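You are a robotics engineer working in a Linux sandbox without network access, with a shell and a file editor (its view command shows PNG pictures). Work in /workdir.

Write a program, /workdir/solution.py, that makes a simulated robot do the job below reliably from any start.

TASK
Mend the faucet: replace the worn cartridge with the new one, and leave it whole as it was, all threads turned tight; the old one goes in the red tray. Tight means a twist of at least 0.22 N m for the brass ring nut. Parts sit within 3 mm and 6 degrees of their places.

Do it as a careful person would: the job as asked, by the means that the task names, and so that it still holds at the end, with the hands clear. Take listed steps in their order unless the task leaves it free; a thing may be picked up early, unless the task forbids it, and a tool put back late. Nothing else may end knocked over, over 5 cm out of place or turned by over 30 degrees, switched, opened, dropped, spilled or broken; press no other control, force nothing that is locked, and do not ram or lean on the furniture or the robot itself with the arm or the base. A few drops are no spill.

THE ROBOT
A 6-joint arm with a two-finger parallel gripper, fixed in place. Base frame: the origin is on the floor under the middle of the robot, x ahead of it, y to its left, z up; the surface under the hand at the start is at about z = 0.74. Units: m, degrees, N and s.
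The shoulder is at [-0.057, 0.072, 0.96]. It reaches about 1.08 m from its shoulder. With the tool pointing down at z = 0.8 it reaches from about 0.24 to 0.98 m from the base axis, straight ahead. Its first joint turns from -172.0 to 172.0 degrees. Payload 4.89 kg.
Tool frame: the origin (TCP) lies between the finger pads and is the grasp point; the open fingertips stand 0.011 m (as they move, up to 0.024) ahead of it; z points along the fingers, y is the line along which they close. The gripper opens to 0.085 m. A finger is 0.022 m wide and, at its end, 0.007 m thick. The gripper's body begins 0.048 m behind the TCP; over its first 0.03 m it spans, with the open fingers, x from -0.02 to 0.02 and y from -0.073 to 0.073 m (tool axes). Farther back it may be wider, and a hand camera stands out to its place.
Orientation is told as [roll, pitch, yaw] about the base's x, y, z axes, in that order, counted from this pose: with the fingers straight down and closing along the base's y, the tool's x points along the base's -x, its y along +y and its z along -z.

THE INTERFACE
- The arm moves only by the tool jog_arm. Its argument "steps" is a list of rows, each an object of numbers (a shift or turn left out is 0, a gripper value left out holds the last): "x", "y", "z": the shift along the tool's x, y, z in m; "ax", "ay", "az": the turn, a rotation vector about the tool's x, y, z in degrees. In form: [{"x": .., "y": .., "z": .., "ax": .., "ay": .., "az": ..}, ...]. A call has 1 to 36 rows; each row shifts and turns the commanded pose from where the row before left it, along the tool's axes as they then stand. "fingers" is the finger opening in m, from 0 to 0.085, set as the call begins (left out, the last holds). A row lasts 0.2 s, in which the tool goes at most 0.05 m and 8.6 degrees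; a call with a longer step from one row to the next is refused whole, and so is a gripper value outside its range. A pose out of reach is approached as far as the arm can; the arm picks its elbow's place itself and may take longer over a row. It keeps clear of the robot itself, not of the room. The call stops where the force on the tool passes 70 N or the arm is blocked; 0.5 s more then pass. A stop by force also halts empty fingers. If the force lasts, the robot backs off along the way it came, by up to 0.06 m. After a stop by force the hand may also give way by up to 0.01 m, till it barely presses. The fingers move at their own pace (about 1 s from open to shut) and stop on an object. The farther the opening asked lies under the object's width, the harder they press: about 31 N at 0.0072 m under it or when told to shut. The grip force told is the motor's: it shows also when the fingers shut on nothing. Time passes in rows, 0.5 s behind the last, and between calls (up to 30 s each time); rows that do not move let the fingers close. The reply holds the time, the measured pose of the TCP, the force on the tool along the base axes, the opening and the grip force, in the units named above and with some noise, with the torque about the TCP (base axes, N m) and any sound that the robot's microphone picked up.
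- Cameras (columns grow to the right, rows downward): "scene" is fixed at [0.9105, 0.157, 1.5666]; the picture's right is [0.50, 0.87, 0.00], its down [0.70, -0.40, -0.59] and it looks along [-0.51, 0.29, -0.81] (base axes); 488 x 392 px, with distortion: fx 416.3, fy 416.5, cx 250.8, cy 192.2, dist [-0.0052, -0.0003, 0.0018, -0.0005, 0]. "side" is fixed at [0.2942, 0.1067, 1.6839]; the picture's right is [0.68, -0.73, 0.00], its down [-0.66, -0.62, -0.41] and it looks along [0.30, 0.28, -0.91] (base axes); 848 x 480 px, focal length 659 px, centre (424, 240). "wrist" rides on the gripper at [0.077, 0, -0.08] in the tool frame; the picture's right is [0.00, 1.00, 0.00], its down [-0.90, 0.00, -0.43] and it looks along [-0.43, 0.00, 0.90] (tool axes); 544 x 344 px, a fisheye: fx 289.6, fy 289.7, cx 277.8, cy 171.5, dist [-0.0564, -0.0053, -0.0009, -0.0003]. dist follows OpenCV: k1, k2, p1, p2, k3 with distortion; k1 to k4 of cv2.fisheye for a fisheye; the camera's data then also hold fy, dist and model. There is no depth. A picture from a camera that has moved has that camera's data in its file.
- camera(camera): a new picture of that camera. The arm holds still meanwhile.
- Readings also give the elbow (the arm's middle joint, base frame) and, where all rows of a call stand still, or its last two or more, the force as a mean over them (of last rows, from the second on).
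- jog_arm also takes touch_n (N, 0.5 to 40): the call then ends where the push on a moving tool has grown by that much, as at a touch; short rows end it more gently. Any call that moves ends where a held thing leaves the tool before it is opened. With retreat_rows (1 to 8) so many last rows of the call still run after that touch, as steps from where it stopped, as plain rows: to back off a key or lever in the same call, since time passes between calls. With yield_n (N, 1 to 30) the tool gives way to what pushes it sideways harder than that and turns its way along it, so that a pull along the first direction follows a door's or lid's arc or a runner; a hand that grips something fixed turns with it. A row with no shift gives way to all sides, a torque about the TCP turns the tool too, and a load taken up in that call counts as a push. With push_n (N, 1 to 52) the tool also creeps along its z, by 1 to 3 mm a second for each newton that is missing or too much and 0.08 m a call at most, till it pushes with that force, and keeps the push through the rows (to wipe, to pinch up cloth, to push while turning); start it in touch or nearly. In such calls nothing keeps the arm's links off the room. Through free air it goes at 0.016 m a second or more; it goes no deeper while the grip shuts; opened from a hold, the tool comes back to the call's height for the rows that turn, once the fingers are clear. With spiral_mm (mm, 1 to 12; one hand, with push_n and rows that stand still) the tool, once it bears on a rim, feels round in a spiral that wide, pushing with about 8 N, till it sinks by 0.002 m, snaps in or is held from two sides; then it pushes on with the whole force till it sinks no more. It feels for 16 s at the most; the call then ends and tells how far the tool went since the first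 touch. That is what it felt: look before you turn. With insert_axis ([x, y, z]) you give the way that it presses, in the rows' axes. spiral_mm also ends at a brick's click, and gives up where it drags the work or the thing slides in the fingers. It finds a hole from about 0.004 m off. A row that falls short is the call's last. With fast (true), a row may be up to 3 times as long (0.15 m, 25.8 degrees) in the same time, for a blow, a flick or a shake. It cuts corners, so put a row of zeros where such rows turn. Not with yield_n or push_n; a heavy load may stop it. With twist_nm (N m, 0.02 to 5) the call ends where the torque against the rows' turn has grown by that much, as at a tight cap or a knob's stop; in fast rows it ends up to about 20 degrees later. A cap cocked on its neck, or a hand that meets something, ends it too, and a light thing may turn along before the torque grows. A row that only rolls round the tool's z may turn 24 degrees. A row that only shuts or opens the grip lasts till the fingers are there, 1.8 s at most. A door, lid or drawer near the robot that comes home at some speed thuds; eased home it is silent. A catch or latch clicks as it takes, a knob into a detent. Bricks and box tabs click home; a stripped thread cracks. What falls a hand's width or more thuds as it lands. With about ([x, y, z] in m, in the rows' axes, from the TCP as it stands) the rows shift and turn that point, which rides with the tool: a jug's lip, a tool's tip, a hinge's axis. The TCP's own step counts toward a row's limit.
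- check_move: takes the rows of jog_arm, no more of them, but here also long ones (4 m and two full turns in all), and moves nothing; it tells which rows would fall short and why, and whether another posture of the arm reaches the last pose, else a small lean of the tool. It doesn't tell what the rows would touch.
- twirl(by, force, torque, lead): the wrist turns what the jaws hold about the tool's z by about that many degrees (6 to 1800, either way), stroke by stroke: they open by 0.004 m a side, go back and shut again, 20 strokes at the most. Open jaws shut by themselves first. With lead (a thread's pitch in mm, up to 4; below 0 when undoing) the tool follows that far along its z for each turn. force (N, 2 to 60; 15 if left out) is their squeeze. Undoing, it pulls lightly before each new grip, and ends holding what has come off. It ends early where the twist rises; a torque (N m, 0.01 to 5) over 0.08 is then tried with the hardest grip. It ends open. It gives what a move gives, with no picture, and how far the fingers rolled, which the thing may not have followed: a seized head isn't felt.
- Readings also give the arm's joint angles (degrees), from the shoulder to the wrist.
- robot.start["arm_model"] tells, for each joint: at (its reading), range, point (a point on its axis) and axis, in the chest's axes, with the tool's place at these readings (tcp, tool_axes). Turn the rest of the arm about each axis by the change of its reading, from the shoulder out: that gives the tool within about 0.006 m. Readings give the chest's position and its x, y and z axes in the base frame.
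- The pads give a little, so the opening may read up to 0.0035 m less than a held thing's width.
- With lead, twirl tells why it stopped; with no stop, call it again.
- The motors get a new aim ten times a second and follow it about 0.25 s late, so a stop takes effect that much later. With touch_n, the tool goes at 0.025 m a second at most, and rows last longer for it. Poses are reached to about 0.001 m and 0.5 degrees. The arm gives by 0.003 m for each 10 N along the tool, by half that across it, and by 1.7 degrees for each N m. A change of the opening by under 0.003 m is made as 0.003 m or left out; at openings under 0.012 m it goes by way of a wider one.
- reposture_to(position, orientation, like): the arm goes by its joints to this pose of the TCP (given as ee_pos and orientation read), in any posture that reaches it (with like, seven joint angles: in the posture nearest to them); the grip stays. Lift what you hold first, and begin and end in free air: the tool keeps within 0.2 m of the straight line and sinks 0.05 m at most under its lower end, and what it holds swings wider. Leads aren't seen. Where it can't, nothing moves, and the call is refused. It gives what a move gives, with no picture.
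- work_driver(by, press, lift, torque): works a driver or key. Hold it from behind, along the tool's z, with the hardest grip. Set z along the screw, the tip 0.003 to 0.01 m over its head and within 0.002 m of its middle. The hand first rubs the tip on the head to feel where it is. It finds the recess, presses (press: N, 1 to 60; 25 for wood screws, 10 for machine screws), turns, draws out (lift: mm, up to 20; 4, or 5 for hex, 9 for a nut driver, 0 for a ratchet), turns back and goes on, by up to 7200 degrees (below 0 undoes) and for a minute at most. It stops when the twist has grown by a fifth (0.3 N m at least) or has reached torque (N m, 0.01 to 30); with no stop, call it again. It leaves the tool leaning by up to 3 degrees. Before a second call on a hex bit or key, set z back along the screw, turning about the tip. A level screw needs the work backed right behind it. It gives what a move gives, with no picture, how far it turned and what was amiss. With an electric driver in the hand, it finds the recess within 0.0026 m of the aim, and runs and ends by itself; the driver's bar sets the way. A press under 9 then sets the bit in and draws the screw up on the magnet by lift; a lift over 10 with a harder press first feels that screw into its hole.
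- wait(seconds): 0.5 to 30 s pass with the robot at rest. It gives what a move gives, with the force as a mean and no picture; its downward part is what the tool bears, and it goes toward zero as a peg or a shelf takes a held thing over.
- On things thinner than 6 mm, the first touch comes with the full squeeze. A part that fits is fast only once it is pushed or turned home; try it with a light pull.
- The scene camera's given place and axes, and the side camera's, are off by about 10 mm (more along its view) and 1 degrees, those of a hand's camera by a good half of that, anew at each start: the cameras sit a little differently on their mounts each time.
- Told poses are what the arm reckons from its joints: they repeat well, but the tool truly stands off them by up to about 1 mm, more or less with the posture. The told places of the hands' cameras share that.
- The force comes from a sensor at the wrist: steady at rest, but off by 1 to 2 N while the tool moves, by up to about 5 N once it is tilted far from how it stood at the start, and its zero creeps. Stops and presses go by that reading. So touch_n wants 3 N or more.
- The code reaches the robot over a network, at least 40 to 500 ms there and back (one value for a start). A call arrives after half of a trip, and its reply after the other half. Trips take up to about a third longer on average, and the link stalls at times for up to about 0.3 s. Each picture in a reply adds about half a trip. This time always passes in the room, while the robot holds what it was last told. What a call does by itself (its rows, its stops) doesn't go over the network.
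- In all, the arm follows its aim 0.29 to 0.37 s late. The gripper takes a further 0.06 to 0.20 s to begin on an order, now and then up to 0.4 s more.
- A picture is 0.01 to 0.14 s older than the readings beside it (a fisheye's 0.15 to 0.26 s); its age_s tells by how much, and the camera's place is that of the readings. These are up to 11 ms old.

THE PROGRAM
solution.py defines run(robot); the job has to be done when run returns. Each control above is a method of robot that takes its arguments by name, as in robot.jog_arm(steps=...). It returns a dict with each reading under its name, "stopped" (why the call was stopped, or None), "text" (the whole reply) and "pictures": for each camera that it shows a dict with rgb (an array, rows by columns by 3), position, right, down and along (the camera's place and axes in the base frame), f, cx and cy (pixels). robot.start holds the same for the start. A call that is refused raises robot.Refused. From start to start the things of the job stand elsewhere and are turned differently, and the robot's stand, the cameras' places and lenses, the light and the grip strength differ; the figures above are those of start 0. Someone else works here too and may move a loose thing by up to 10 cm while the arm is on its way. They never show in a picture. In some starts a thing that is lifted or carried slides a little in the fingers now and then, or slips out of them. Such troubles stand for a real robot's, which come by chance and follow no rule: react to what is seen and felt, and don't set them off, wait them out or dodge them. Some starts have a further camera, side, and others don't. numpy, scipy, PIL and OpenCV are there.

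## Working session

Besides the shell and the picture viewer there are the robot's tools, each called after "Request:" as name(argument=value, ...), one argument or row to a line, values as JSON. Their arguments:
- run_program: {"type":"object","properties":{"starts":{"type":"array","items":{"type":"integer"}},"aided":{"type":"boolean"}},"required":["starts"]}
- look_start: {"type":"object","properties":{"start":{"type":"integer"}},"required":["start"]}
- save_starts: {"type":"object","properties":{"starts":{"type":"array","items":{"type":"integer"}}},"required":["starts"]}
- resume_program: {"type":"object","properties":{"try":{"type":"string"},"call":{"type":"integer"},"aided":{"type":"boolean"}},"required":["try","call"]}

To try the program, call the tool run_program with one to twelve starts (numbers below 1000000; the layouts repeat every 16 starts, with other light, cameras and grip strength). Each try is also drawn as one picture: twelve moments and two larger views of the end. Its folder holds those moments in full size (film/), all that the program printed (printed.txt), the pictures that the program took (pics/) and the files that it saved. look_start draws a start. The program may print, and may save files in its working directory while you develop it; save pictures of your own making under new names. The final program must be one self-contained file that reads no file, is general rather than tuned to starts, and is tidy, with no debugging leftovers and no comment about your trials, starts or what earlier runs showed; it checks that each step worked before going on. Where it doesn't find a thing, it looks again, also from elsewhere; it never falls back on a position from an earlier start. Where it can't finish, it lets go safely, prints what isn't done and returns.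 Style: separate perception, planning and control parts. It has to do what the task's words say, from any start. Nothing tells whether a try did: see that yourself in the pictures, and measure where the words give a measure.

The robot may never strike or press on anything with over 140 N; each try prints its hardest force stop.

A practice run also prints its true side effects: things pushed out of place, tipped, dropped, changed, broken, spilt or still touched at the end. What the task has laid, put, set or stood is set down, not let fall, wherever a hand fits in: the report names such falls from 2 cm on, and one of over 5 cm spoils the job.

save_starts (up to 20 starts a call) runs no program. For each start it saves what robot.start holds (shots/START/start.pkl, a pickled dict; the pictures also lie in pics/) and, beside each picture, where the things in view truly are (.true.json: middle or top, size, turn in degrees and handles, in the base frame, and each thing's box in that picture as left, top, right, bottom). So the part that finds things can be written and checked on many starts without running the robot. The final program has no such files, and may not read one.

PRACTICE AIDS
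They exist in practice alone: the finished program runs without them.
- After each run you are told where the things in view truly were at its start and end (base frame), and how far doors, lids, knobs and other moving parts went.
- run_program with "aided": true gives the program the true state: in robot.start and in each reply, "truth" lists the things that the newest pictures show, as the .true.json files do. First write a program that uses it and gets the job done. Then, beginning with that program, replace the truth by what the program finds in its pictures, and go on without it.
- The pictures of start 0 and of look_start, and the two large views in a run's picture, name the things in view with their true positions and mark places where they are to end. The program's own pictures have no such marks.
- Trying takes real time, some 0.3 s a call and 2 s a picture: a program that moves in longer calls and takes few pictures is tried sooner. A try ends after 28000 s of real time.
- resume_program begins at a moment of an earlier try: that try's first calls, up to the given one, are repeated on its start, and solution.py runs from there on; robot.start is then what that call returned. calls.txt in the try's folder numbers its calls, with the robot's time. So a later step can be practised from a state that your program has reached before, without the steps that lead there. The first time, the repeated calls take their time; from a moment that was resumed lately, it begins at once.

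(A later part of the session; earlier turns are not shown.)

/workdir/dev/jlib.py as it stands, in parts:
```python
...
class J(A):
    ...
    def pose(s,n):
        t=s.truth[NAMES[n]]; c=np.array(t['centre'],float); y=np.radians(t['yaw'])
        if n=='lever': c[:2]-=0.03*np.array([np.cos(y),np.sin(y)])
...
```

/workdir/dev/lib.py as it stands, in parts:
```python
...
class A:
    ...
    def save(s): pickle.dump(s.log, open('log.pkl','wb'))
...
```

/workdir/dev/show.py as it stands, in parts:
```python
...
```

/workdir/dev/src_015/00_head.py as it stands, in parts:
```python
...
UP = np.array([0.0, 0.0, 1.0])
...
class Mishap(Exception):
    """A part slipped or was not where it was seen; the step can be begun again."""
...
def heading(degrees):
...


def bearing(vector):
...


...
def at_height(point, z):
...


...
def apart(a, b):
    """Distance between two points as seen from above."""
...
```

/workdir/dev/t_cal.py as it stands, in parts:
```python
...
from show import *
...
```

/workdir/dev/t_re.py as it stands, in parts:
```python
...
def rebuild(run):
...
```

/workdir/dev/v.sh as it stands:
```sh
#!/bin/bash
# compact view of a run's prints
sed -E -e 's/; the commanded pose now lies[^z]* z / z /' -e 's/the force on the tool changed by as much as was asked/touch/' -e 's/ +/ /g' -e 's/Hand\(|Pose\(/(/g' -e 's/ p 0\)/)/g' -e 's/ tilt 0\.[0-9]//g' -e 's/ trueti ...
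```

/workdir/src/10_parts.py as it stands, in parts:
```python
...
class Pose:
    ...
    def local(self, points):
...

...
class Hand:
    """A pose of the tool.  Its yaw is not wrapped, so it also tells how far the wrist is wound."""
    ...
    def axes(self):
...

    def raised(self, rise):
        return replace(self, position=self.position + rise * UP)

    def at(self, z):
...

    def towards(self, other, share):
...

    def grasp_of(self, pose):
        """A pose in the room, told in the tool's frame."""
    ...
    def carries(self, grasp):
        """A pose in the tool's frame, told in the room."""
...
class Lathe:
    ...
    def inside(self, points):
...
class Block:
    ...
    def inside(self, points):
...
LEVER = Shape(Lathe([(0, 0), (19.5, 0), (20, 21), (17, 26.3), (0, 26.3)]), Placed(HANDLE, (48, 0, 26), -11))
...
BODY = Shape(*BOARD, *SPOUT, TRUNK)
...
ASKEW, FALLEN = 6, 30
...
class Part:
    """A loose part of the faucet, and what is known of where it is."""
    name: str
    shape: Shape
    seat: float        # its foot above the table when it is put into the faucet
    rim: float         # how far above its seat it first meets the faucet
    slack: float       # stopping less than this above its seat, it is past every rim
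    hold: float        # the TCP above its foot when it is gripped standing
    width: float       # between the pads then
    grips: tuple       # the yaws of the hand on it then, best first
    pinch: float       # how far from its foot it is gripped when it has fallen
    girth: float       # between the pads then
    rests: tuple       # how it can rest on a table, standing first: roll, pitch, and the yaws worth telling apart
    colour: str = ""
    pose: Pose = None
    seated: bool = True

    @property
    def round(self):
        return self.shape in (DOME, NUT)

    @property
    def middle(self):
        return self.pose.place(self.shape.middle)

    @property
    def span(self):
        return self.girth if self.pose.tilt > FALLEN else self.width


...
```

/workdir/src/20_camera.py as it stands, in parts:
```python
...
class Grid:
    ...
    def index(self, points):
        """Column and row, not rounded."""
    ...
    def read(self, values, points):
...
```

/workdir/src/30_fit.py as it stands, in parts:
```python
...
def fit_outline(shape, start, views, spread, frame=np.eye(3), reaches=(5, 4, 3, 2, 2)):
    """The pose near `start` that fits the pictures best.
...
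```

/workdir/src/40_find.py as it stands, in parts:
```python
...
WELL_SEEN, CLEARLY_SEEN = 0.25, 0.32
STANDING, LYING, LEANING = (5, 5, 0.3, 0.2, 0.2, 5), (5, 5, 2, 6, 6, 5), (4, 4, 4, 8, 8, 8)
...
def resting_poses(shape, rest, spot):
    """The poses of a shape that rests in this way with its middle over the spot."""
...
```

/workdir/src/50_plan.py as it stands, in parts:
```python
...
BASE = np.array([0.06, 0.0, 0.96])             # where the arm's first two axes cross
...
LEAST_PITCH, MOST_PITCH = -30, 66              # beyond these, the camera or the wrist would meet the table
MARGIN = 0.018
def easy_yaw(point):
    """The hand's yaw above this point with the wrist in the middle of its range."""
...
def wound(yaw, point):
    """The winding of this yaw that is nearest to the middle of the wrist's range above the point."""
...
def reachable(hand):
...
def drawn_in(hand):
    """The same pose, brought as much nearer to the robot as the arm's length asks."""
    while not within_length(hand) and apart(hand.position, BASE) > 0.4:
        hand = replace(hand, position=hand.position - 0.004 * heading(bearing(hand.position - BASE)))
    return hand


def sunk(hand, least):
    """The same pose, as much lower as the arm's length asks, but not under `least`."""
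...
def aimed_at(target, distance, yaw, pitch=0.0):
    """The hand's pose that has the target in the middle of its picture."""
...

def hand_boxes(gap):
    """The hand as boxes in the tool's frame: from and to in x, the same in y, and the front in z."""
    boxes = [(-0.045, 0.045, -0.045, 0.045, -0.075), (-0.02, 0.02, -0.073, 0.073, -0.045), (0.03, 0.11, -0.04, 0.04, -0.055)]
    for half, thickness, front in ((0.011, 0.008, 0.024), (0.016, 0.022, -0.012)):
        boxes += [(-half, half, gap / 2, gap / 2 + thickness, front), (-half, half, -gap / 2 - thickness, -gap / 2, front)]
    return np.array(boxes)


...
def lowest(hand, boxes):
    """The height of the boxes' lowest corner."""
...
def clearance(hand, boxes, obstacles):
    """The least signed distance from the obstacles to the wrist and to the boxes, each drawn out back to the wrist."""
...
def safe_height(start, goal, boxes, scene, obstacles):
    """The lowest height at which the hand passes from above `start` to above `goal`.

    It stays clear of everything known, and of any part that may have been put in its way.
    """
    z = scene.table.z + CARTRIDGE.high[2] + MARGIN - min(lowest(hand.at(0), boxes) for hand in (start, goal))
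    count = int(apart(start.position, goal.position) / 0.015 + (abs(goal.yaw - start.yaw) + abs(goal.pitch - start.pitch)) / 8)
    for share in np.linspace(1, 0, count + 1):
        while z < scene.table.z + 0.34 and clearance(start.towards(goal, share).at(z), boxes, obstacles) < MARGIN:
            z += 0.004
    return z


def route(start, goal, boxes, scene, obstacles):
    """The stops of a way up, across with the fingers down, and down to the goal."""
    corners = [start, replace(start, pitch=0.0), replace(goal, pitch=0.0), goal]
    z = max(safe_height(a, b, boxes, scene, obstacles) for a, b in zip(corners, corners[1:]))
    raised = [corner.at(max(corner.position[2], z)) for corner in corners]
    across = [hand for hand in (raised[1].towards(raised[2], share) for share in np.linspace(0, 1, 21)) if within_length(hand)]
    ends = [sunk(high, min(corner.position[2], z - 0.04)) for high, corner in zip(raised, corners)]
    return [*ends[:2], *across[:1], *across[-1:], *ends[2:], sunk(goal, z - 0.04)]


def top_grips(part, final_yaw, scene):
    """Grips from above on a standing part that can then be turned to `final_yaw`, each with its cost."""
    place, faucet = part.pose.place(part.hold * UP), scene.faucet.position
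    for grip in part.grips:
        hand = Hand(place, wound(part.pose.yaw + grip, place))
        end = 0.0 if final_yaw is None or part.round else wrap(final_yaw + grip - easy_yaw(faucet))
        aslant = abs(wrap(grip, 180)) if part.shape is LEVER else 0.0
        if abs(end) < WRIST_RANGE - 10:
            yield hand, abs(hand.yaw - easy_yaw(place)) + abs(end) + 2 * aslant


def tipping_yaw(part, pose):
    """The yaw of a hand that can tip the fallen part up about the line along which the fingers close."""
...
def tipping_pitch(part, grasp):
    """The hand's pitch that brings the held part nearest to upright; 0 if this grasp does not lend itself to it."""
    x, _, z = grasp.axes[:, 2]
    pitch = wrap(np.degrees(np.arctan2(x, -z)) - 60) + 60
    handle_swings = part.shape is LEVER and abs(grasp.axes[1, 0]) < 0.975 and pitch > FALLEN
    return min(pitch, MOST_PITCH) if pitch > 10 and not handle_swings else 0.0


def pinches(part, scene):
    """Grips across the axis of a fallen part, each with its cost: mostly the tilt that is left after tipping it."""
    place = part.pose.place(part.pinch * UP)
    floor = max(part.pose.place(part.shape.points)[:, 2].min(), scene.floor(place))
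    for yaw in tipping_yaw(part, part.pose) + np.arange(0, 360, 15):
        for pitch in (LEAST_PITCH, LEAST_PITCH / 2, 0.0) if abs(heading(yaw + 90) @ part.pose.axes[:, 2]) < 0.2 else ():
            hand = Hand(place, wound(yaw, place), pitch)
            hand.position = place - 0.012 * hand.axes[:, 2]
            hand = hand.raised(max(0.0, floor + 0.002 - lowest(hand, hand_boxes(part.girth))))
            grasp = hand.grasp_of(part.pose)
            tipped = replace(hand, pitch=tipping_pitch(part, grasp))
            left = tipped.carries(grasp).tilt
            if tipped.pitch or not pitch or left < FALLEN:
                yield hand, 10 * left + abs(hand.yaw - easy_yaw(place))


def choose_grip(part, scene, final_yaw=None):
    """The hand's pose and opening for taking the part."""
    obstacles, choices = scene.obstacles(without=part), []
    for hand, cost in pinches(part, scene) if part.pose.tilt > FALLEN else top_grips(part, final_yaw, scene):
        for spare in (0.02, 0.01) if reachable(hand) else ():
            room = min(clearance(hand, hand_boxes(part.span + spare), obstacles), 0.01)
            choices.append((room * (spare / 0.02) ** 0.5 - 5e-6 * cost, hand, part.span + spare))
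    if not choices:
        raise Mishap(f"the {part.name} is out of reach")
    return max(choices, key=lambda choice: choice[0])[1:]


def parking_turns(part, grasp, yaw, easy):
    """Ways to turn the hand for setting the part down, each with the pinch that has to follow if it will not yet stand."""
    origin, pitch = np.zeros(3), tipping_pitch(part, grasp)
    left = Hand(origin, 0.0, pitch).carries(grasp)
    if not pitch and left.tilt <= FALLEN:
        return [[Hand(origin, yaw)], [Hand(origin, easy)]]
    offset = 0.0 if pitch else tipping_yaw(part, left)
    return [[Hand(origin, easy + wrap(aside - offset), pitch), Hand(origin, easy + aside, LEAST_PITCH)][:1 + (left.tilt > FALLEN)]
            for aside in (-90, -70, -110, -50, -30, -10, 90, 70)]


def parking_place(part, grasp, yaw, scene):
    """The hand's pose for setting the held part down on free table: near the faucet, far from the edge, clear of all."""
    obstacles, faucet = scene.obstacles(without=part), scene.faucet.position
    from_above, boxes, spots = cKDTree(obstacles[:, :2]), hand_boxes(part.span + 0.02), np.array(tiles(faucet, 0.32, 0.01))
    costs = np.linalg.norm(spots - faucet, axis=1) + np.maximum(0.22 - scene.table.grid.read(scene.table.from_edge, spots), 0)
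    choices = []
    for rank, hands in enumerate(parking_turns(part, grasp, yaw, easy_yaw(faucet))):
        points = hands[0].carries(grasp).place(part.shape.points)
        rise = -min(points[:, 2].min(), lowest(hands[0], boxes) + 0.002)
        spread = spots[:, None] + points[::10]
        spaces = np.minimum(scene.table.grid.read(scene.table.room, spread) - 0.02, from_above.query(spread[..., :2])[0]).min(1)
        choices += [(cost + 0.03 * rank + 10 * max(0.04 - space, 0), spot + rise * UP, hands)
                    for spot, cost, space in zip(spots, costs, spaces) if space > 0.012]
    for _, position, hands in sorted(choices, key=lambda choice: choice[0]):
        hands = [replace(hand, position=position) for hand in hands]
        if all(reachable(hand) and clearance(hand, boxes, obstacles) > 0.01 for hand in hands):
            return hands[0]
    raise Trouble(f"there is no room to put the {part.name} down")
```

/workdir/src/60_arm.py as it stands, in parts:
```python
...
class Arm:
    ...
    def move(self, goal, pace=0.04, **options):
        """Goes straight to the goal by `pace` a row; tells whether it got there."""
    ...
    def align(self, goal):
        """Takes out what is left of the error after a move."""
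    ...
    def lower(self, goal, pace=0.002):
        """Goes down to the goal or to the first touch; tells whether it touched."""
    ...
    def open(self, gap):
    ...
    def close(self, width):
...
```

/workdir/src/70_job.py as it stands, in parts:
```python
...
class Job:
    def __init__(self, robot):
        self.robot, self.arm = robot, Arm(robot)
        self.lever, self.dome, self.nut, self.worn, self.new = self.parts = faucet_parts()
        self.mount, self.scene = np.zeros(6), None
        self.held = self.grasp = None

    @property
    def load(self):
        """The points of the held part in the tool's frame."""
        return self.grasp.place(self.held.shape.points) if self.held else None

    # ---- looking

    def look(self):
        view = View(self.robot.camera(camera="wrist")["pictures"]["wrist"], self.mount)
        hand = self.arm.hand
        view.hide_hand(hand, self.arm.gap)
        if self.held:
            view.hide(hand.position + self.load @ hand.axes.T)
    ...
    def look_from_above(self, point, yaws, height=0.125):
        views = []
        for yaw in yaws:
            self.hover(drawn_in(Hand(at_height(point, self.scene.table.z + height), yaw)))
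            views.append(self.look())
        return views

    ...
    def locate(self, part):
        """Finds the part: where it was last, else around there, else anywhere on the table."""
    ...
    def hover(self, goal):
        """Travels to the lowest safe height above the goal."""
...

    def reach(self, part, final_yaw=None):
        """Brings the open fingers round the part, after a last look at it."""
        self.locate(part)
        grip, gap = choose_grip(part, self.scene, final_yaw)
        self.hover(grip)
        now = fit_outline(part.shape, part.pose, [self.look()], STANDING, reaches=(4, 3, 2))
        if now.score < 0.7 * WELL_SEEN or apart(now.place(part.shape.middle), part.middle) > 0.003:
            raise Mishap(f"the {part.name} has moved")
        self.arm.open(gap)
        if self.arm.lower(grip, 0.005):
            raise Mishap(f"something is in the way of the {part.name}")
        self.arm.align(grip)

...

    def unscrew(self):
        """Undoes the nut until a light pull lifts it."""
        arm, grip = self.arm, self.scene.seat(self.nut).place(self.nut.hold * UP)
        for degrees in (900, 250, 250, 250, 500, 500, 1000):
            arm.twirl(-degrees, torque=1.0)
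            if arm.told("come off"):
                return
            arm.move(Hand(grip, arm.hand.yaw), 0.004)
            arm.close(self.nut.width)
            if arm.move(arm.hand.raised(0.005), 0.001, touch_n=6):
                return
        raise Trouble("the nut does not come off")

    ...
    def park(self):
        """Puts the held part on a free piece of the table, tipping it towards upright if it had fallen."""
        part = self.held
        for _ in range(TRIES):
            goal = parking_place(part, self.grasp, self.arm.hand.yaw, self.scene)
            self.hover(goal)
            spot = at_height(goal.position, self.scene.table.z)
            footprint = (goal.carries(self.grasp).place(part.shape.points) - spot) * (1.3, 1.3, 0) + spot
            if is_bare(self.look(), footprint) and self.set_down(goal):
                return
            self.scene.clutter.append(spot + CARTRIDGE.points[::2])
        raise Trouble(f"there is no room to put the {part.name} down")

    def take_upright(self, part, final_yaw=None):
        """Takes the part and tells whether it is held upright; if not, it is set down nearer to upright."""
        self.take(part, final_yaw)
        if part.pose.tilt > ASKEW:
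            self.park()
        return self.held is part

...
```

```bash
cd /workdir && dev/v.sh 017_start7 200 | head -30; ls runs/017_start7/pics | tr '\n' ' '; cat dev/t_re.py dev/t_fp.py; for s in 4 6 8 10 11; do echo == $s; dev/v.sh 017_start$s 150 | grep -E "left the|Mishap|Trouble|Could|TOPPL|False"; done
```

```text
 0 > survey [call 0]
 7 - find_faucet [0.6235 0.6395 0.74 ] 0.22 => ([0.5944 0.6816 0.7382] yaw -1.3 sc 0.35) cpu 11
 41 - calibrate 8 views [0.5444 0.6316 0.7382] => ([ 0.0033 0.0023 0.0061 -0.0019 0.0112 -0.0047], 0.7386, 3333) cpu 6
 41 - find_faucet 4 views [0.5944 0.6816 0.7386] 0.05 => ([0.5873 0.6796 0.7391] yaw 0.1 sc 0.47) 
 41 - find_tray 4 views => ([0.7606 0.5495 0.7391] yaw 169.6 sc 0.43) 
 41 - find_part new cartridge 4 views [0.5873 0.6797 0.7394] 0.35 => ([0.4418 0.679 0.7395] yaw -5.2 sc 0.48) cpu 30
 41 < survey  ([0.5873 0.6797 0.7394] yaw 0.1 sc 0.00)([0.4418 0.679 0.7395] yaw -5.2 sc 0.48)[ 0.0033 0.0023 0.0061 -0.0019 0.0112 -0.0047] 
 41 > take_off lever [call 23]
 76 - inspect lever => True ([0.5882 0.6793 0.8597] yaw 0.3 sc 0.59) ERR [ 1.2 -0.7 -1.3] yaw 0.3 
 76 - choose_grip lever None => (([0.5882 0.6793 0.8857] yaw 0.3), 0.06) 
 82 - reach lever None  ([0.5882 0.6793 0.8597] yaw 0.3 sc 0.59) ERR [ 1.2 -0.7 -1.3] yaw 0.3 
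 86 * jog_arm heard: pop z 0.9006 gap 0.0399 Tz -0.01
 86 - parking_place lever ([0. 0. 0.0266] yaw 179.8 tilt 179.8 sc 0.00) 0.4 => ([0.4873 0.5797 0.766 ] yaw 0.4) 
 88 * jog_arm stopped in row 2: the held thing left the tool z 0.922 gap 0.0144 Tz 0.0
 88 ! take_off Mishap a part slipped out of the fingers
 89 * jog_arm heard: thud z 0.962 gap 0.0 Tz 0.0
 91 - recover  
 91 > take_off lever [call 36]
 93 TRUE moved chrome lever [0.617 0.68 0.879] -> [0.744 0.788 0.758] yaw -16.0 tilt 0
 96 - find_part lever [0.5878 0.6796 0.7724] 0.03 => ([0.5829 0.6821 0.8596] yaw 1.1 tilt 1.8 sc 0.21) 
 96 - find_part lever [0.5878 0.6796 0.7724] 0.1 => ([0.5829 0.6821 0.8596] yaw 1.1 tilt 1.8 sc 0.21) cpu 22
 96 - inspect lever => False ([0.5878 0.6796 0.7554] yaw 0.6 sc 0.00) ERR [-127.4 -116.7 15.4] yaw 16.6 cpu 25
 128 - find_part lever [0.5878 0.6796 0.7724] 0.14 => ([0.7011 0.7862 0.7698] yaw -16.0 tilt 142.8 sc 0.37) cpu 38
 164 - find_part lever [0.7066 0.7949 0.7563] 0.03 => ([0.7139 0.7926 0.7656] yaw 0.5 tilt 174.6 sc 0.25) 
 164 - find_part lever [0.7066 0.7949 0.7563] 0.1 => ([0.7139 0.7926 0.7656] yaw 0.5 tilt 174.6 sc 0.25) cpu 12
 164 - inspect lever => False ([0.7011 0.7862 0.7698] yaw -16.0 tilt 142.8 sc 0.37) ERR [-14.1 -10. 29.8] yaw -0.0 cpu 14
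 193 - find_part lever [0.5878 0.6796 0.7724] 0.14 => ([0.7153 0.7956 0.7648] yaw -12.6 tilt 168.1 sc 0.34) cpu 39
 235 - find_part lever [0.7183 0.7973 0.7482] 0.03 => ([0.7163 0.7945 0.7394] yaw -15.7 sc 0.25) 
 235 - find_part lever [0.7183 0.7973 0.7482] 0.1 => ([0.7142 0.7912 0.7663] yaw 1.9 tilt 175.7 sc 0.23) cpu 15
 235 - inspect lever => False ([0.7153 0.7956 0.7648] yaw -12.6 tilt 168.1 sc 0.34) ERR [ 0.1 -0.7 24.8] yaw 3.4 cpu 18
000_scene.json 000_scene.png 000_side.json 000_side.png 000_wrist.json 000_wrist.png 001_scene.json 001_scene.png 002_side.json 002_side.png 004_wrist.json 004_wrist.png 007_wrist.json 007_wrist.png 010_wrist.json 010_wrist.png 012_wrist.json 012_wrist.png 014_wrist.json 014_wrist.png 017_wrist.json 017_wrist.png 019_wrist.json 019_wrist.png 021_wrist.json 021_wrist.png 024_wrist.json 024_wrist.png 026_wrist.json 026_wrist.png 031_wrist.json 031_wrist.png 033_wrist.json 033_wrist.png 036_wrist.json 036_wrist.png 047_wrist.json 047_wrist.png 050_wrist.json 050_wrist.png 053_wrist.json 053_wrist.png 055_wrist.json 055_wrist.png 059_wrist.json 059_wrist.png 061_wrist.json 061_wrist.png 065_wrist.json 065_wrist.png 068_wrist.json 068_wrist.png 074_wrist.json 074_wrist.png 079_wrist.json 079_wrist.png 084_wrist.json 084_wrist.png 086_wrist.json 086_wrist.png 092_wrist.json 092_wrist.png 098_wrist.json 098_wrist.png 103_wrist.json 103_wrist.png 105_wrist.json 105_wrist.png 107_wrist.json 107_wrist.png 110_wrist.json 110_wrist.png 112_wrist.json 112_wrist.png from t_cal import *
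NAMES={"lever": "chrome lever", "dome": "chrome dome cover", "nut": "brass ring nut", "worn cartridge": "worn cartridge", "new cartridge": "new cartridge"}
def rebuild(run):
    D=load(run); L=[(c,d) for c,d in D['log'] if 'wrist' in d['pictures']]
    m=D['mount']; faucet=Pose(np.array(D['faucet'][0]),turn('z',D['faucet'][1]))
    views=[mkview(d,m) for c,d in L[2:10]]
    table=Table(views,faucet); parts=faucet_parts()
    tray=find_tray(views[::2],table) or find_tray(views[1::2],table)
    scene=Scene(table,faucet,tray,parts); table.map_out(scene.things())
    for v in views: v.faucet=faucet
    parts[4].pose=find_part(parts[4],scene,views[1::2],faucet.position,0.35)
    table.map_out(scene.things())
    def view(d):
        v=mkview(d,m); v.faucet=faucet; return v
    return scene,parts,L,view
def fp(p): return f"{p.position*1000} yaw {p.yaw:.0f} tilt {p.tilt:.0f} sc {p.score:.2f}" if p else 'None'
if __name__=='__main__':
  for run in sys.argv[1:]:
    scene,parts,L,view=rebuild(run); parts[4].pose=None
    print(run); seen={}
    for (c0,a),(c1,b) in zip(L[10:],L[11:]):
        if np.abs(np.subtract(a['ee_pos'],b['ee_pos'])[:2]).max()>0.003 or abs(abs(wrap(a['orientation'][2]-b['orientation'][2]))-90)>3 or a['finger_gap']<0.08: continue
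        for part in parts:
            t=tr(b).get(NAMES[part.name])
            if not t or apart(t['centre'],b['ee_pos'])>0.04 or t['centre'][2]>0.79: continue
            key=(part.name,tuple(t['centre'])); seen[key]=seen.get(key,0)+1
            if seen[key]>2: continue
            V=[view(a),view(b)]; part.seated=False; rests=part.rests; t0=time.time()
            part.pose=Pose(np.array(b['ee_pos']))
            print(c1,part.name,'TRUE',t['centre'],t['yaw'],t['tilt'],'=>',fp(find_part(part,scene,V,np.array(b['ee_pos']),0.03)),f'{time.time()-t0:.1f}s')
            out=[]
            for r in rests:
                part.rests=(r,); p=find_part(part,scene,V,np.array(b['ee_pos']),0.03); out.append(f"{r[:2]}: {p.score:.2f}/{p.tilt:.0f}" if p else '-')
            print('      ',out); part.rests=rests; part.pose=None
from t_re import *
from t_ov import overlay
def setup(run,upto):
    """scene with the true places of the other parts as of call upto"""
    scene,parts,L,view=rebuild(run); return scene,parts,L,view
def truth_at(L,call):
    T={}
    for c,d in L:
        if int(c)<=call: T.update(tr(d))
    return T
def place_others(scene,parts,T,skip):
    for p in parts:
        t=T.get(NAMES[p.name])
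        if p is skip or not t: continue
        c=np.array(t['centre'],float); y=t['yaw']
        if p.name=='lever': c-=0.03*heading(y)
        c[2]=t['foot_top_z'][0]; p.pose=Pose(c,turn('z',y)); p.seated=apart(c,scene.faucet.position)<0.01
if __name__=='__main__':
    run,name=sys.argv[1:3]; scene,parts,L,view=rebuild(run); part=[p for p in parts if p.name.startswith(name)][0]; ims=[]
    calls=[int(c) for c,d in L]
    for a in sys.argv[3:]:
        call,radius=a.split(':'); call=int(call); k=max(i for i,c in enumerate(calls) if c<=call)
        T=truth_at(L,call); place_others(scene,parts,T,part); part.seated=False
        V=[view(d) for c,d in L[k-1:k+1]]; t0=time.time(); t=T[NAMES[part.name]]
        p=find_part(part,scene,V,np.array(L[k][1]['ee_pos']),float(radius))
        print(calls[k],radius,'TRUE',t['centre'],t['yaw'],t['tilt'],'=>',fp(p),p and p.place((part.shape.low+part.shape.high)/2)*1000,f'{time.time()-t0:.0f}s')
        if p: ims+=[overlay(v,part.shape,p.position,p.axes,0.07,300) for v in V]
    mont(ims,4)
== 4
 442 * jog_arm stopped in row 6: the held thing left the tool z 0.9316 gap 0.0 Tz 0.0
 442 ! put_on Mishap a part slipped out of the fingers
 463 - inspect new cartridge => True ([0.4578 0.4507 0.7551] yaw 42.2 tilt 88.5 sc 0.51) TOPPLED true centre [0.484, 0.423, 0.757] yaw 46.0 tilt 90 z 
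 491 - reach new cartridge 0.001902  ([0.4578 0.4507 0.7551] yaw 42.2 tilt 88.5 sc 0.51) TOPPLED true centre [0.484, 0.423, 0.757] yaw 46.0 tilt 90 z 
 526 < put_on => False 
 848 * jog_arm stopped in row 5: the held thing left the tool z 0.8908 gap 0.0 Tz -0.02
 848 ! put_on Mishap a part slipped out of the fingers
== 6
== 8
== 10
== 11
```

```bash
cd /workdir && python - <<'E'
from PIL import Image
ims=[Image.open(f'runs/017_start7/pics/{k:03d}_wrist.png') for k in (53,55,59,61,74,79)]
W,H=ims[0].size
m=Image.new('RGB',(W*3,H*2))
for i,im in enumerate(ims): m.paste(im,((i%3)*W,(i//3)*H))
m.save('tmp/m.png')
E
```

```text
(no output)
```

View /workdir/tmp/m.png

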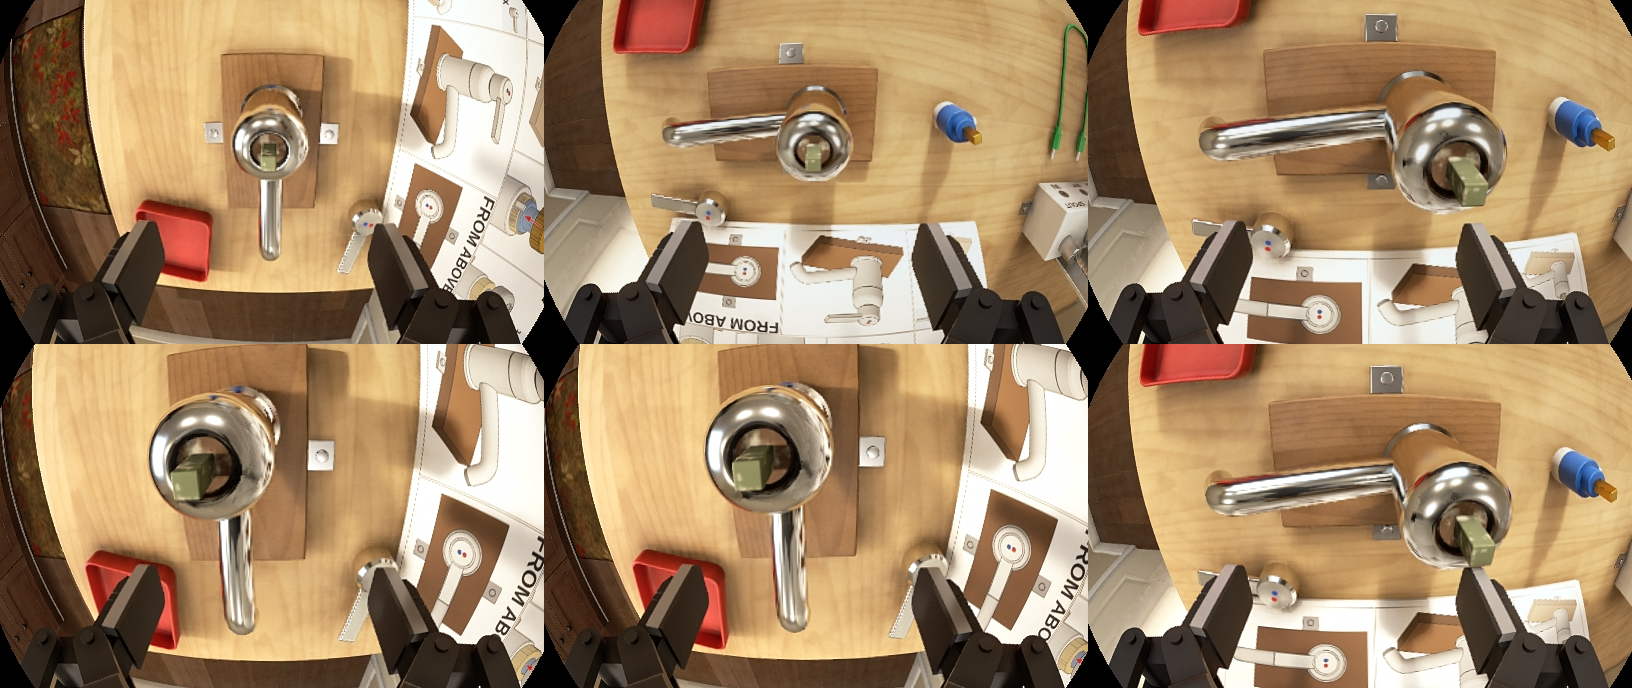

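```bash
cd /workdir && for f in runs/*/printed.txt; do r=$(basename $(dirname $f)); dev/v.sh $r 170 | grep -B3 -A7 -E "left the tool" | grep -E "left the tool|reach |TRUE moved|parking_place" | sed "s/^/$r /" | cut -c1-175; done | head -60; cat dev/t_cal.py | head -40; python - <<'E'
import json,glob,numpy as np
for s in range(16):
    for f in glob.glob(f'/workdir/shots/{s}/pics/*scene.true.json')[:1]:
        T=json.load(open(f)); T=T if isinstance(T,list) else T.get('things',T)
        d={t['name']:t for t in T}
        o=[]
        for n in ('chrome dome cover','red tray'):
            t=d.get(n)
            if t:
                c=t.get('centre') or t.get('top'); o.append((n[:6],c[:2],round(float(np.hypot(c[0]-0.06,c[1])),3)))
        print(s,o)
E
```

```text
007_start0  stopped in row 5: the held thing left the tool; the commanded pose is now the measured one
008_start0  stopped in row 4: the held thing left the tool; the commanded pose is now the measured one
010_start0  stopped in row 8: the held thing left the tool; the commanded pose is now the measured one
015_start4  886 - reach lever 0.06763  ([0.5871 0.4504 0.7398] yaw 0.4 sc 0.45) ERR [ 0.1 0.4 -0.2] yaw 0.4 
015_start4  892 * jog_arm stopped in row 5: the held thing left the tool z 0.8824 gap 0.0187 Tz -0.01
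015_start4  901 TRUE moved chrome lever [0.617 0.45 0.758] -> [0.628 0.494 0.753] yaw -20.0 tilt 175
016_start4  87 - reach lever None  ([0.6376 0.5803 0.8605] yaw 0.1 sc 0.58) ERR [ 0.6 0.3 -0.5] yaw 0.1 
016_start4  91 - parking_place lever ([0.0001 0. 0.0267] yaw -180.0 tilt 179.9 sc 0.00) 0.1 => ([0.5969 0.4503 0.7674] yaw 0.1) 
016_start4  95 * jog_arm heard: thud | stopped in row 5: the held thing left the tool z 0.9224 gap 0.0 Tz 0.02
016_start4  102 TRUE moved chrome lever [0.667 0.58 0.879] -> [0.424 0.276 0.013] yaw -64.0 tilt 175
016_start9  94 - reach lever None  ([0.6361 0.5295 0.8629] yaw 0.1 sc 0.53) ERR [-0.9 -0.5 1.9] yaw 0.1 
016_start9  99 - parking_place lever ([ 0.0001 -0.0001 0.0267] yaw -179.8 tilt 179.5 sc 0.00) 0 => ([0.5554 0.4099 0.7684] yaw 0.0) 
016_start9  105 * jog_arm stopped in row 4: the held thing left the tool z 0.8644 gap 0.0056 Tz 0.01
016_start9  111 TRUE moved chrome lever [0.667 0.53 0.879] -> [0.604 0.449 0.758] yaw -28.0 tilt 141
017_start4  436 - reach new cartridge 0.001902  ([0.4463 0.4643 0.7397] yaw -18.7 sc 0.55) ERR [ 1. 0.3 -0.3] yaw 1.3 
017_start4  442 * jog_arm stopped in row 6: the held thing left the tool z 0.9316 gap 0.0 Tz 0.0
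017_start4  451 TRUE moved new cartridge [0.445 0.463 0.779] -> [0.484 0.423 0.757] yaw 46.0 tilt 90
017_start4  842 - reach lever 0.001902  ([0.6063 0.7001 0.7403] yaw 0.1 sc 0.46) ERR [0.3 0.1 0.3] yaw 0.1 
017_start4  848 * jog_arm stopped in row 5: the held thing left the tool z 0.8908 gap 0.0 Tz -0.02
017_start4  855 TRUE moved chrome lever [0.636 0.7 0.758] -> [0.607 0.702 0.758] yaw -36.0 tilt 0
017_start7  82 - reach lever None  ([0.5882 0.6793 0.8597] yaw 0.3 sc 0.59) ERR [ 1.2 -0.7 -1.3] yaw 0.3 
017_start7  86 - parking_place lever ([0. 0. 0.0266] yaw 179.8 tilt 179.8 sc 0.00) 0.4 => ([0.4873 0.5797 0.766 ] yaw 0.4) 
017_start7  88 * jog_arm stopped in row 2: the held thing left the tool z 0.922 gap 0.0144 Tz 0.0
017_start7  93 TRUE moved chrome lever [0.617 0.68 0.879] -> [0.744 0.788 0.758] yaw -16.0 tilt 0
import sys,time,glob; sys.path.insert(0,'/workdir/dev')
from show import *
exec(''.join(open(f).read() for f in sorted(glob.glob('/workdir/src/*.py'))))
np.set_printoptions(precision=2,suppress=True,linewidth=170)
def tool_of(d): return Rotation.from_euler('xyz',d['orientation'],degrees=True).as_matrix()@np.diag([-1.,1,-1])
def mkview(d,mount=np.zeros(6)):
    v=View(d['pictures']['wrist'],mount); v.hide_hand(Hand(np.array(d['ee_pos']),*d['orientation'][::-1]),d['finger_gap']); return v
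def tr(d): return {t['name']:t for t in d['truth']}
def cal(run,sel=None):
    L=load(run); F=tr(L[0][1])['chrome dome cover']['centre']
    V=[mkview(d) for t,d in L if t=='survey']
    if sel: V=[V[i] for i in sel]
    t=time.time(); m,z,n=calibrate(V,np.array(F)+[-0.05,-0.05,0])
    print(run,sel,m[:3]*1000,np.degrees(m[3:]),round(z,4),n,round(time.time()-t,1))
    return m,z
if __name__=='__main__':
    for run in ('011_start1','012_start2','012_start5'):
        m,z=cal(run); cal(run,[0,2,4,6,7]); cal(run,[1,3,5,6]);cal(run,[0,1,2,3,4])
0 [('chrome', [0.487, 0.48], 0.642), ('red tr', [0.681, 0.383], 0.73)]
1 [('chrome', [0.637, 0.63], 0.854), ('red tr', [0.73, 0.482], 0.825)]
2 [('chrome', [0.587, 0.53], 0.747), ('red tr', [0.742, 0.399], 0.79)]
3 [('chrome', [0.587, 0.53], 0.747), ('red tr', [0.764, 0.452], 0.837)]
4 [('chrome', [0.637, 0.58], 0.818), ('red tr', [0.816, 0.471], 0.891)]
5 [('chrome', [0.637, 0.53], 0.783), ('red tr', [0.831, 0.453], 0.894)]
6 [('chrome', [0.537, 0.53], 0.713), ('red tr', [0.718, 0.389], 0.764)]
7 [('chrome', [0.587, 0.68], 0.86), ('red tr', [0.759, 0.55], 0.889)]
8 [('chrome', [0.537, 0.63], 0.79), ('red tr', [0.687, 0.484], 0.792)]
9 [('chrome', [0.637, 0.53], 0.783), ('red tr', [0.831, 0.491], 0.914)]
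10 [('chrome', [0.487, 0.53], 0.681), ('red tr', [0.671, 0.43], 0.747)]
11 [('chrome', [0.487, 0.53], 0.681), ('red tr', [0.606, 0.407], 0.681)]
12 [('chrome', [0.687, 0.48], 0.79), ('red tr', [0.816, 0.339], 0.829)]
13 [('chrome', [0.487, 0.53], 0.681), ('red tr', [0.669, 0.407], 0.732)]
14 [('chrome', [0.587, 0.58], 0.784), ('red tr', [0.776, 0.435], 0.838)]
15 [('chrome', [0.537, 0.63], 0.79), ('red tr', [0.636, 0.501], 0.763)]
```

```bash
cd /workdir && rm -rf dev/src_017 && cp -r src dev/src_017 && python - <<'E'
p='src/50_plan.py'; s=open(p).read()
def sub(a,b):
    global s
    assert s.count(a)==1,(s.count(a),a); s=s.replace(a,b)
sub('''def hand_boxes(gap):''','''def viewpoint(spot, yaw, height):
    """The hand's pose for a look at a spot on the table: above it, or leaning towards it where that is too far."""
    poses = [Hand(spot + height * UP, yaw)] + [aimed_at(spot, height + 0.11, yaw, pitch) for pitch in (-10, 20, -20, 40, -30, 60)]
    return next(filter(reachable, poses), poses[0])


def hand_boxes(gap):''')
sub('''        while z < scene.table.z + 0.34 and clearance(start.towards(goal, share).at(z), boxes, obstacles) < MARGIN:
            z += 0.004
''','''        while (z < scene.table.z + 0.34
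               and clearance(drawn_in(start.at(z)).towards(drawn_in(goal.at(z)), share), boxes, obstacles) < MARGIN):
            z += 0.004
''')
a=s.index('    across = [hand for hand'); b=s.index('def top_grips')
s=s[:a]+'''    stops = [sunk(raised[0], start.position[2]), *raised, sunk(raised[-1], goal.position[2]), goal]
    return [drawn_in(stop) for stop in stops]


@dataclass
class Grip:
    """How to take a part: the hand's pose, the width between the pads, and the opening on the way in."""
    hand: Hand
    width: float
    gap: float
    entry: Hand = None      # where the hand comes down and goes up, if it cannot do so at the part itself

    def resembles(self, other):
        return (apart(self.hand.position, other.hand.position) < 0.004
                and abs(self.hand.yaw - other.hand.yaw) + abs(self.hand.pitch - other.hand.pitch) < 14)


'''+s[b:]
sub('''            yield hand, abs(hand.yaw - easy_yaw(place)) + abs(end) + 2 * aslant''','''            yield hand, part.width, abs(hand.yaw - easy_yaw(place)) + abs(end) + 2 * aslant''')
sub('''    handle_swings = part.shape is LEVER and abs(grasp.axes[1, 0]) < 0.975 and pitch > FALLEN
    return min(pitch, MOST_PITCH) if pitch > 10 and not handle_swings else 0.0
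''','''    handle_swings = part.shape is LEVER and abs(grasp.axes[1, 0]) < 0.975 and pitch > MOST_PITCH
    useless = abs(pitch) < 10 or pitch < LEAST_PITCH - 10 or handle_swings
    return 0.0 if useless else float(np.clip(pitch, LEAST_PITCH, MOST_PITCH))
''')
a=s.index('def pinches'); b=s.index('def parking_turns')
s=s[:a]+'''def pinches(part, scene):
    """Grips across the part's axis, each with its cost: mostly the tilt that is left after tipping it.

    For a part that stands they are a last resort, which brings it out of a far or narrow place.
    """
    place, fallen = part.pose.place(part.pinch * UP), part.pose.tilt > FALLEN
    floor = max(part.pose.place(part.shape.points)[:, 2].min(), scene.floor(place))
    for yaw in tipping_yaw(part, part.pose) + np.arange(0, 360, 15):
        for pitch in range(LEAST_PITCH, MOST_PITCH, 15) if abs(heading(yaw + 90) @ part.pose.axes[:, 2]) < 0.3 else ():
            hand = Hand(place, wound(yaw, place), pitch)
            hand.position = place - 0.012 * hand.axes[:, 2]
            hand = hand.raised(max(0.0, floor + 0.002 - lowest(hand, hand_boxes(part.girth))))
            grasp = hand.grasp_of(part.pose)
            tipped = replace(hand, pitch=tipping_pitch(part, grasp))
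            left = tipped.carries(grasp).tilt
            useful = fallen and (tipped.pitch or not pitch or left < FALLEN)
            if fallen or pitch:
                yield hand, part.girth, 10 * left + abs(hand.yaw - easy_yaw(place)) + 3 * max(pitch, 0) + 1500 * (not useful)


def ways_out(part, scene):
    """Ways on which the part comes free without catching on the faucet: a level shift, and the steps along it and up."""
    points = part.pose.place(part.shape.points) + 0.003 * UP
    for shift in [np.zeros(3)] + [length * heading(angle) for length in (0.02, 0.04, 0.07) for angle in range(0, 360, 30)]:
        steps = [share * shift for share in np.linspace(0, 1, 5)] + [shift + rise * UP for rise in np.arange(0.01, 0.1, 0.01)]
        caught = [BODY.inside(scene.faucet.local(points + step)).sum() for step in steps]
        if max(caught) <= caught[0] + 5:
            yield shift, steps


def choose_grip(part, scene, final_yaw, failed):
    """The best grip on the part that has a clear way in and out; those that have failed come last."""
    obstacles, choices = scene.obstacles(without=part), []
    obstacles = obstacles[np.linalg.norm(obstacles - part.middle, axis=1) < 0.4]
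    from_above = top_grips(part, final_yaw, scene) if part.pose.tilt <= FALLEN else ()
    for hand, width, cost in (*from_above, *(() if part.seated else pinches(part, scene))):
        for spare in (0.02, 0.01) if reachable(hand) else ():
            grip = Grip(hand, width, width + spare)
            room = min(clearance(hand, hand_boxes(grip.gap), obstacles), 0.01)
            choices.append((room * (spare / 0.02) ** 0.5 - 5e-6 * cost - 0.01 * sum(map(grip.resembles, failed)), grip))
    if not choices:
        raise Mishap(f"the {part.name} is out of reach")
    grips = [grip for _, grip in sorted(choices, key=lambda choice: -choice[0])]
    ways = [] if part.seated else list(ways_out(part, scene))
    obstacles = np.concatenate([obstacles, part.pose.place(part.shape.points)])
    for grip in grips:
        for shift, steps in ways:
            if all(clearance(grip.hand.shifted(step), hand_boxes(grip.gap), obstacles) > 0.001 for step in steps):
                return replace(grip, entry=grip.hand.shifted(shift) if shift.any() else None)
    return grips[0]


'''+s[b:]
sub('''def parking_place(part, grasp, yaw, scene):''','''def parking_place(part, grasp, gap, yaw, scene):''')
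sub('''hand_boxes(part.span + 0.02), np.array(tiles''','''hand_boxes(gap + 0.02), np.array(tiles''')
open(p,'w').write(s)

p='src/10_parts.py'; s=open(p).read()
sub('''    def raised(self, rise):
        return replace(self, position=self.position + rise * UP)
''','''    def shifted(self, shift):
        return replace(self, position=self.position + shift)

    def raised(self, rise):
        return self.shifted(rise * UP)
''')
sub('''
    @property
    def span(self):
        return self.girth if self.pose.tilt > FALLEN else self.width
''','')
sub("# how far from its foot it is gripped when it has fallen","# how far from its foot it is gripped across its axis")
open(p,'w').write(s)
p='src/50_plan.py'; s=open(p).read()
sub("hand = replace(hand, position=hand.position - 0.004 * heading(bearing(hand.position - BASE)))","hand = hand.shifted(-0.004 * heading(bearing(hand.position - BASE)))")
open(p,'w').write(s)

p='src/70_job.py'; s=open(p).read()
sub('''        self.held = self.grasp = None
''','''        self.held = self.grasp = None
        self.failed_grips = []
''')
sub("self.hover(drawn_in(Hand(at_height(point, self.scene.table.z + height), yaw)))","self.hover(viewpoint(at_height(point, self.scene.table.z), yaw, height))")
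a=s.index('    def reach(self'); b=s.index('    def unscrew')
s=s[:a]+'''    def reach(self, part, grip):
        """Brings the open fingers round the part, after a last look at it."""
        self.hover(grip.entry or grip.hand)
        now = fit_outline(part.shape, part.pose, [self.look()], STANDING, reaches=(4, 3, 2))
        if now.score < 0.7 * WELL_SEEN or apart(now.place(part.shape.middle), part.middle) > 0.003:
            raise Mishap(f"the {part.name} has moved")
        self.arm.open(grip.gap)
        if any(self.arm.lower(stop, 0.005) for stop in (grip.entry, grip.hand) if stop):
            raise Mishap(f"something is in the way of the {part.name}")
        self.arm.align(grip.hand)

    def take(self, part, final_yaw=None):
        """Grips the part and draws it clear of where it is; tells whether it is held upright from above."""
        self.locate(part)
        arm, grip = self.arm, choose_grip(part, self.scene, final_yaw, self.failed_grips)
        self.failed_grips.append(grip)
        self.reach(part, grip)
        grasp = arm.hand.grasp_of(part.pose)
        if part is self.nut and part.seated:
            self.unscrew()
        arm.close(grip.width)
        part.seated = False
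        way = [arm.hand.raised(0.003), grip.entry.raised(0.003), grip.entry.raised(0.015)] if grip.entry else [arm.hand.raised(0.015)]
        if not all(arm.move(stop, 0.003, touch_n=25) for stop in way):
            raise Mishap(f"the {part.name} is stuck")
        self.held, self.grasp, self.failed_grips = part, grasp, []
        return part.pose.tilt <= ASKEW and not grip.hand.pitch

'''+s[b:]
sub("parking_place(part, self.grasp, self.arm.hand.yaw, self.scene)","parking_place(part, self.grasp, self.arm.gap, self.arm.hand.yaw, self.scene)")
sub('''        self.take(part, final_yaw)
        if part.pose.tilt > ASKEW:
            self.park()
''','''        if not self.take(part, final_yaw):
            self.park()
''')
open(p,'w').write(s)
E
cat dev/t_plan.py; cat dev/show.py | head -30
```

```text
from t_re import *
def fh(h): return f"{np.round(h.position*1000)} yaw {h.yaw:.0f} p {h.pitch:.0f}"
rng=np.random.default_rng(0)
for run in sys.argv[1:]:
    scene,parts,L,view=rebuild(run); F=scene.faucet.position; print(run,F,'easy',easy_yaw(F))
    for part in parts[:3]:
        h,g=choose_grip(part,scene); grasp=h.grasp_of(part.pose); t=time.time(); goal=parking_place(part,grasp,h.yaw,scene)
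        part.pose=goal.carries(grasp); part.seated=False
        print(' park',part.name,fh(h),'->',np.round((goal.position-F)*1000),f'{time.time()-t:.1f}s')
    parts[3].pose=Pose(scene.tray.position+0.004*UP); parts[3].seated=False
    for part in (parts[0],parts[1],parts[2],parts[4]):
        keep=part.pose
        for rest in part.rests[1:3]:
          for k in range(2):
            while True:
                spot=F+np.append(rng.uniform([-0.15,-0.17],[0.12,0.1]),0); P=resting_poses(part.shape,rest,spot); part.pose=P[rng.integers(len(P))]
                if cKDTree(scene.obstacles(without=part)[:,:2]).query(part.pose.place(part.shape.points)[:,:2])[0].min()>0.004 and scene.floor(spot)==F[2]: break
            s=f"  {part.name} {rest[:2]} at {np.round((spot-F)[:2]*1000)}:"
            for step in range(4):
                if part.pose.tilt<FALLEN: break
                try:
                    h,g=choose_grip(part,scene); grasp=h.grasp_of(part.pose); c=clearance(h,hand_boxes(g),scene.obstacles(without=part))
                    t=time.time(); goal=parking_place(part,grasp,h.yaw,scene)
                except Exception as e: s+=' '+str(e); break
                part.pose=goal.carries(grasp)
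                s+=f" [y{h.yaw:.0f} p{h.pitch:.0f} c{c*1000:.0f} -> {np.round((goal.position-F)*1000)} y{goal.yaw:.0f} p{goal.pitch:.0f} tilt {part.pose.tilt:.0f} {time.time()-t:.0f}s]"
                a=part.pose.axes[:,2]
                if 30<part.pose.tilt<135:
                    ax=np.cross(a,at_height(a,0)); R=Rotation.from_rotvec(unit(ax)*np.radians(abs(90-part.pose.tilt))).as_matrix() if np.linalg.norm(ax)>1e-6 else np.eye(3)
                    p=Pose(part.pose.position,R@part.pose.axes); p.position=p.position+(F[2]-p.place(part.shape.points)[:,2].min())*UP; part.pose=p
            print(s)
        part.pose=keep
import pickle,sys,cv2,numpy as np
def load(run): return pickle.load(open(f'/workdir/runs/{run}/log.pkl','rb'))
def mont(ims,cols,sc=1.0,out='/workdir/tmp/m.png'):
    ims=[cv2.resize(np.ascontiguousarray(i),None,fx=sc,fy=sc,interpolation=cv2.INTER_CUBIC if sc>1 else cv2.INTER_AREA) for i in ims]
    ims=[i if i.ndim==3 else np.dstack([i]*3) for i in ims]
    h=max(i.shape[0] for i in ims); w=max(i.shape[1] for i in ims)
    M=np.zeros((h*((len(ims)+cols-1)//cols),w*cols,3),np.uint8)
    for k,i in enumerate(ims): M[k//cols*h:k//cols*h+i.shape[0],k%cols*w:k%cols*w+i.shape[1]]=i
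    cv2.imwrite(out,M[...,::-1])
```

```bash
cd /workdir && cat > dev/t_plan2.py <<'E'
from t_re import *
rng=np.random.default_rng(int(sys.argv[1]))
for run in sys.argv[2:]:
    scene,parts,L,view=rebuild(run); F=scene.faucet.position; print(run,F,'easy',round(easy_yaw(F)),flush=True)
    for p in parts[:3]: p.pose=None
    stats={}
    for k in range(40):
        part=parts[rng.choice([0,0,1,2,3])]; keep=part.pose; part.seated=False
        rest=part.rests[0] if rng.random()<0.35 else part.rests[rng.integers(len(part.rests))]
        while True:
            spot=F+np.append(rng.normal(0,0.09,2),0); spot[2]=scene.floor(spot); P=resting_poses(part.shape,rest,spot); part.pose=P[rng.integers(len(P))]
            pts=part.pose.place(part.shape.points)
            if not BODY.inside(scene.faucet.local(pts+0.002*UP)).any() and cKDTree(scene.obstacles(without=part)).query(pts+0.004*UP)[0].min()>0.002 and (scene.table.grid.read(scene.table.room,pts)>0).all(): break
        s=f"  {part.name} {rest[:2]} at {np.round((spot-F)*1000)} r{apart(spot,BASE):.2f}:"; t=time.time(); kind='ok'
        try:
            g=choose_grip(part,scene,None,[]); h=g.hand; obs=np.concatenate([scene.obstacles(without=part),pts]); c=clearance(h,hand_boxes(g.gap),obs)
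            shift=(g.entry.position-h.position) if g.entry else np.zeros(3)
            ok=any(np.allclose(sh,shift) and all(clearance(h.shifted(st),hand_boxes(g.gap),obs)>0.001 for st in steps) for sh,steps in ways_out(part,scene))
            kind='BLOCKED' if not ok else 'entry' if g.entry else 'pinchstand' if h.pitch and part.pose.tilt<30 else 'ok'
            s+=f" y{h.yaw-easy_yaw(h.position):.0f} p{h.pitch:.0f} c{c*1000:.0f} shift {np.round(shift[:2]*1000)} {time.time()-t:.0f}s"
            grasp=h.grasp_of(part.pose); goal=parking_place(part,grasp,g.width,h.yaw,scene)
            s+=f" -> p{goal.pitch:.0f} tilt {goal.carries(grasp).tilt:.0f}"
        except (Mishap,Trouble) as e: s+=' '+str(e); kind='FAIL'
        stats[kind]=stats.get(kind,0)+1
        if kind!='ok' or time.time()-t>8: print(kind,s,flush=True)
        part.pose=keep; part.seated=part is parts[3]
    print(stats)
E
cd dev && (python t_plan2.py 1 017_start7 > ../tmp/a.txt 2>&1 & python t_plan2.py 2 017_start6 > ../tmp/b.txt 2>&1; wait); cat ../tmp/a.txt ../tmp/b.txt
```

```text
017_start7 [0.59 0.68 0.74] easy 43
BLOCKED   lever (0, 0) at [184.  58.   0.] r1.02: y-158 p30 c-7 shift [0. 0.] 1s -> p30 tilt 0
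BLOCKED   nut (180, 0) at [80. 29. 16.] r0.93: y64 p-30 c-11 shift [0. 0.] 2s -> p66 tilt 84
entry   dome (0, 0) at [ 81. -31.  16.] r0.89: y52 p-30 c7 shift [  0. -20.] 1s -> p-30 tilt 0
pinchstand   lever (0, 0) at [-58.  -0.  16.] r0.83: y-1 p-15 c3 shift [0. 0.] 1s -> p-15 tilt 0
pinchstand   lever (0, 0) at [ 46. -38.  16.] r0.86: y-114 p45 c4 shift [0. 0.] 0s -> p45 tilt 0
BLOCKED   worn cartridge (0, 90) at [-41. 110.   0.] r0.93: y-58 p-15 c-4 shift [0. 0.] 1s -> p66 tilt 17
{'ok': 34, 'BLOCKED': 3, 'entry': 1, 'pinchstand': 2}
017_start6 [0.54 0.53 0.74] easy 37
BLOCKED   lever (-120, 3) at [-29.  70.   0.] r0.75: y60 p15 c-5 shift [0. 0.] 2s -> p66 tilt 69
BLOCKED   lever (120, 3) at [-86.  32.   0.] r0.68: y-159 p15 c0 shift [0. 0.] 2s -> p66 tilt 69
pinchstand   nut (0, 0) at [52. 86.  0.] r0.81: y65 p15 c3 shift [0. 0.] 1s -> p15 tilt 0
BLOCKED   nut (0, 90) at [-30.  68.   0.] r0.75: y-112 p15 c-4 shift [0. 0.] 2s -> p66 tilt 41
{'ok': 36, 'BLOCKED': 3, 'pinchstand': 1}
```

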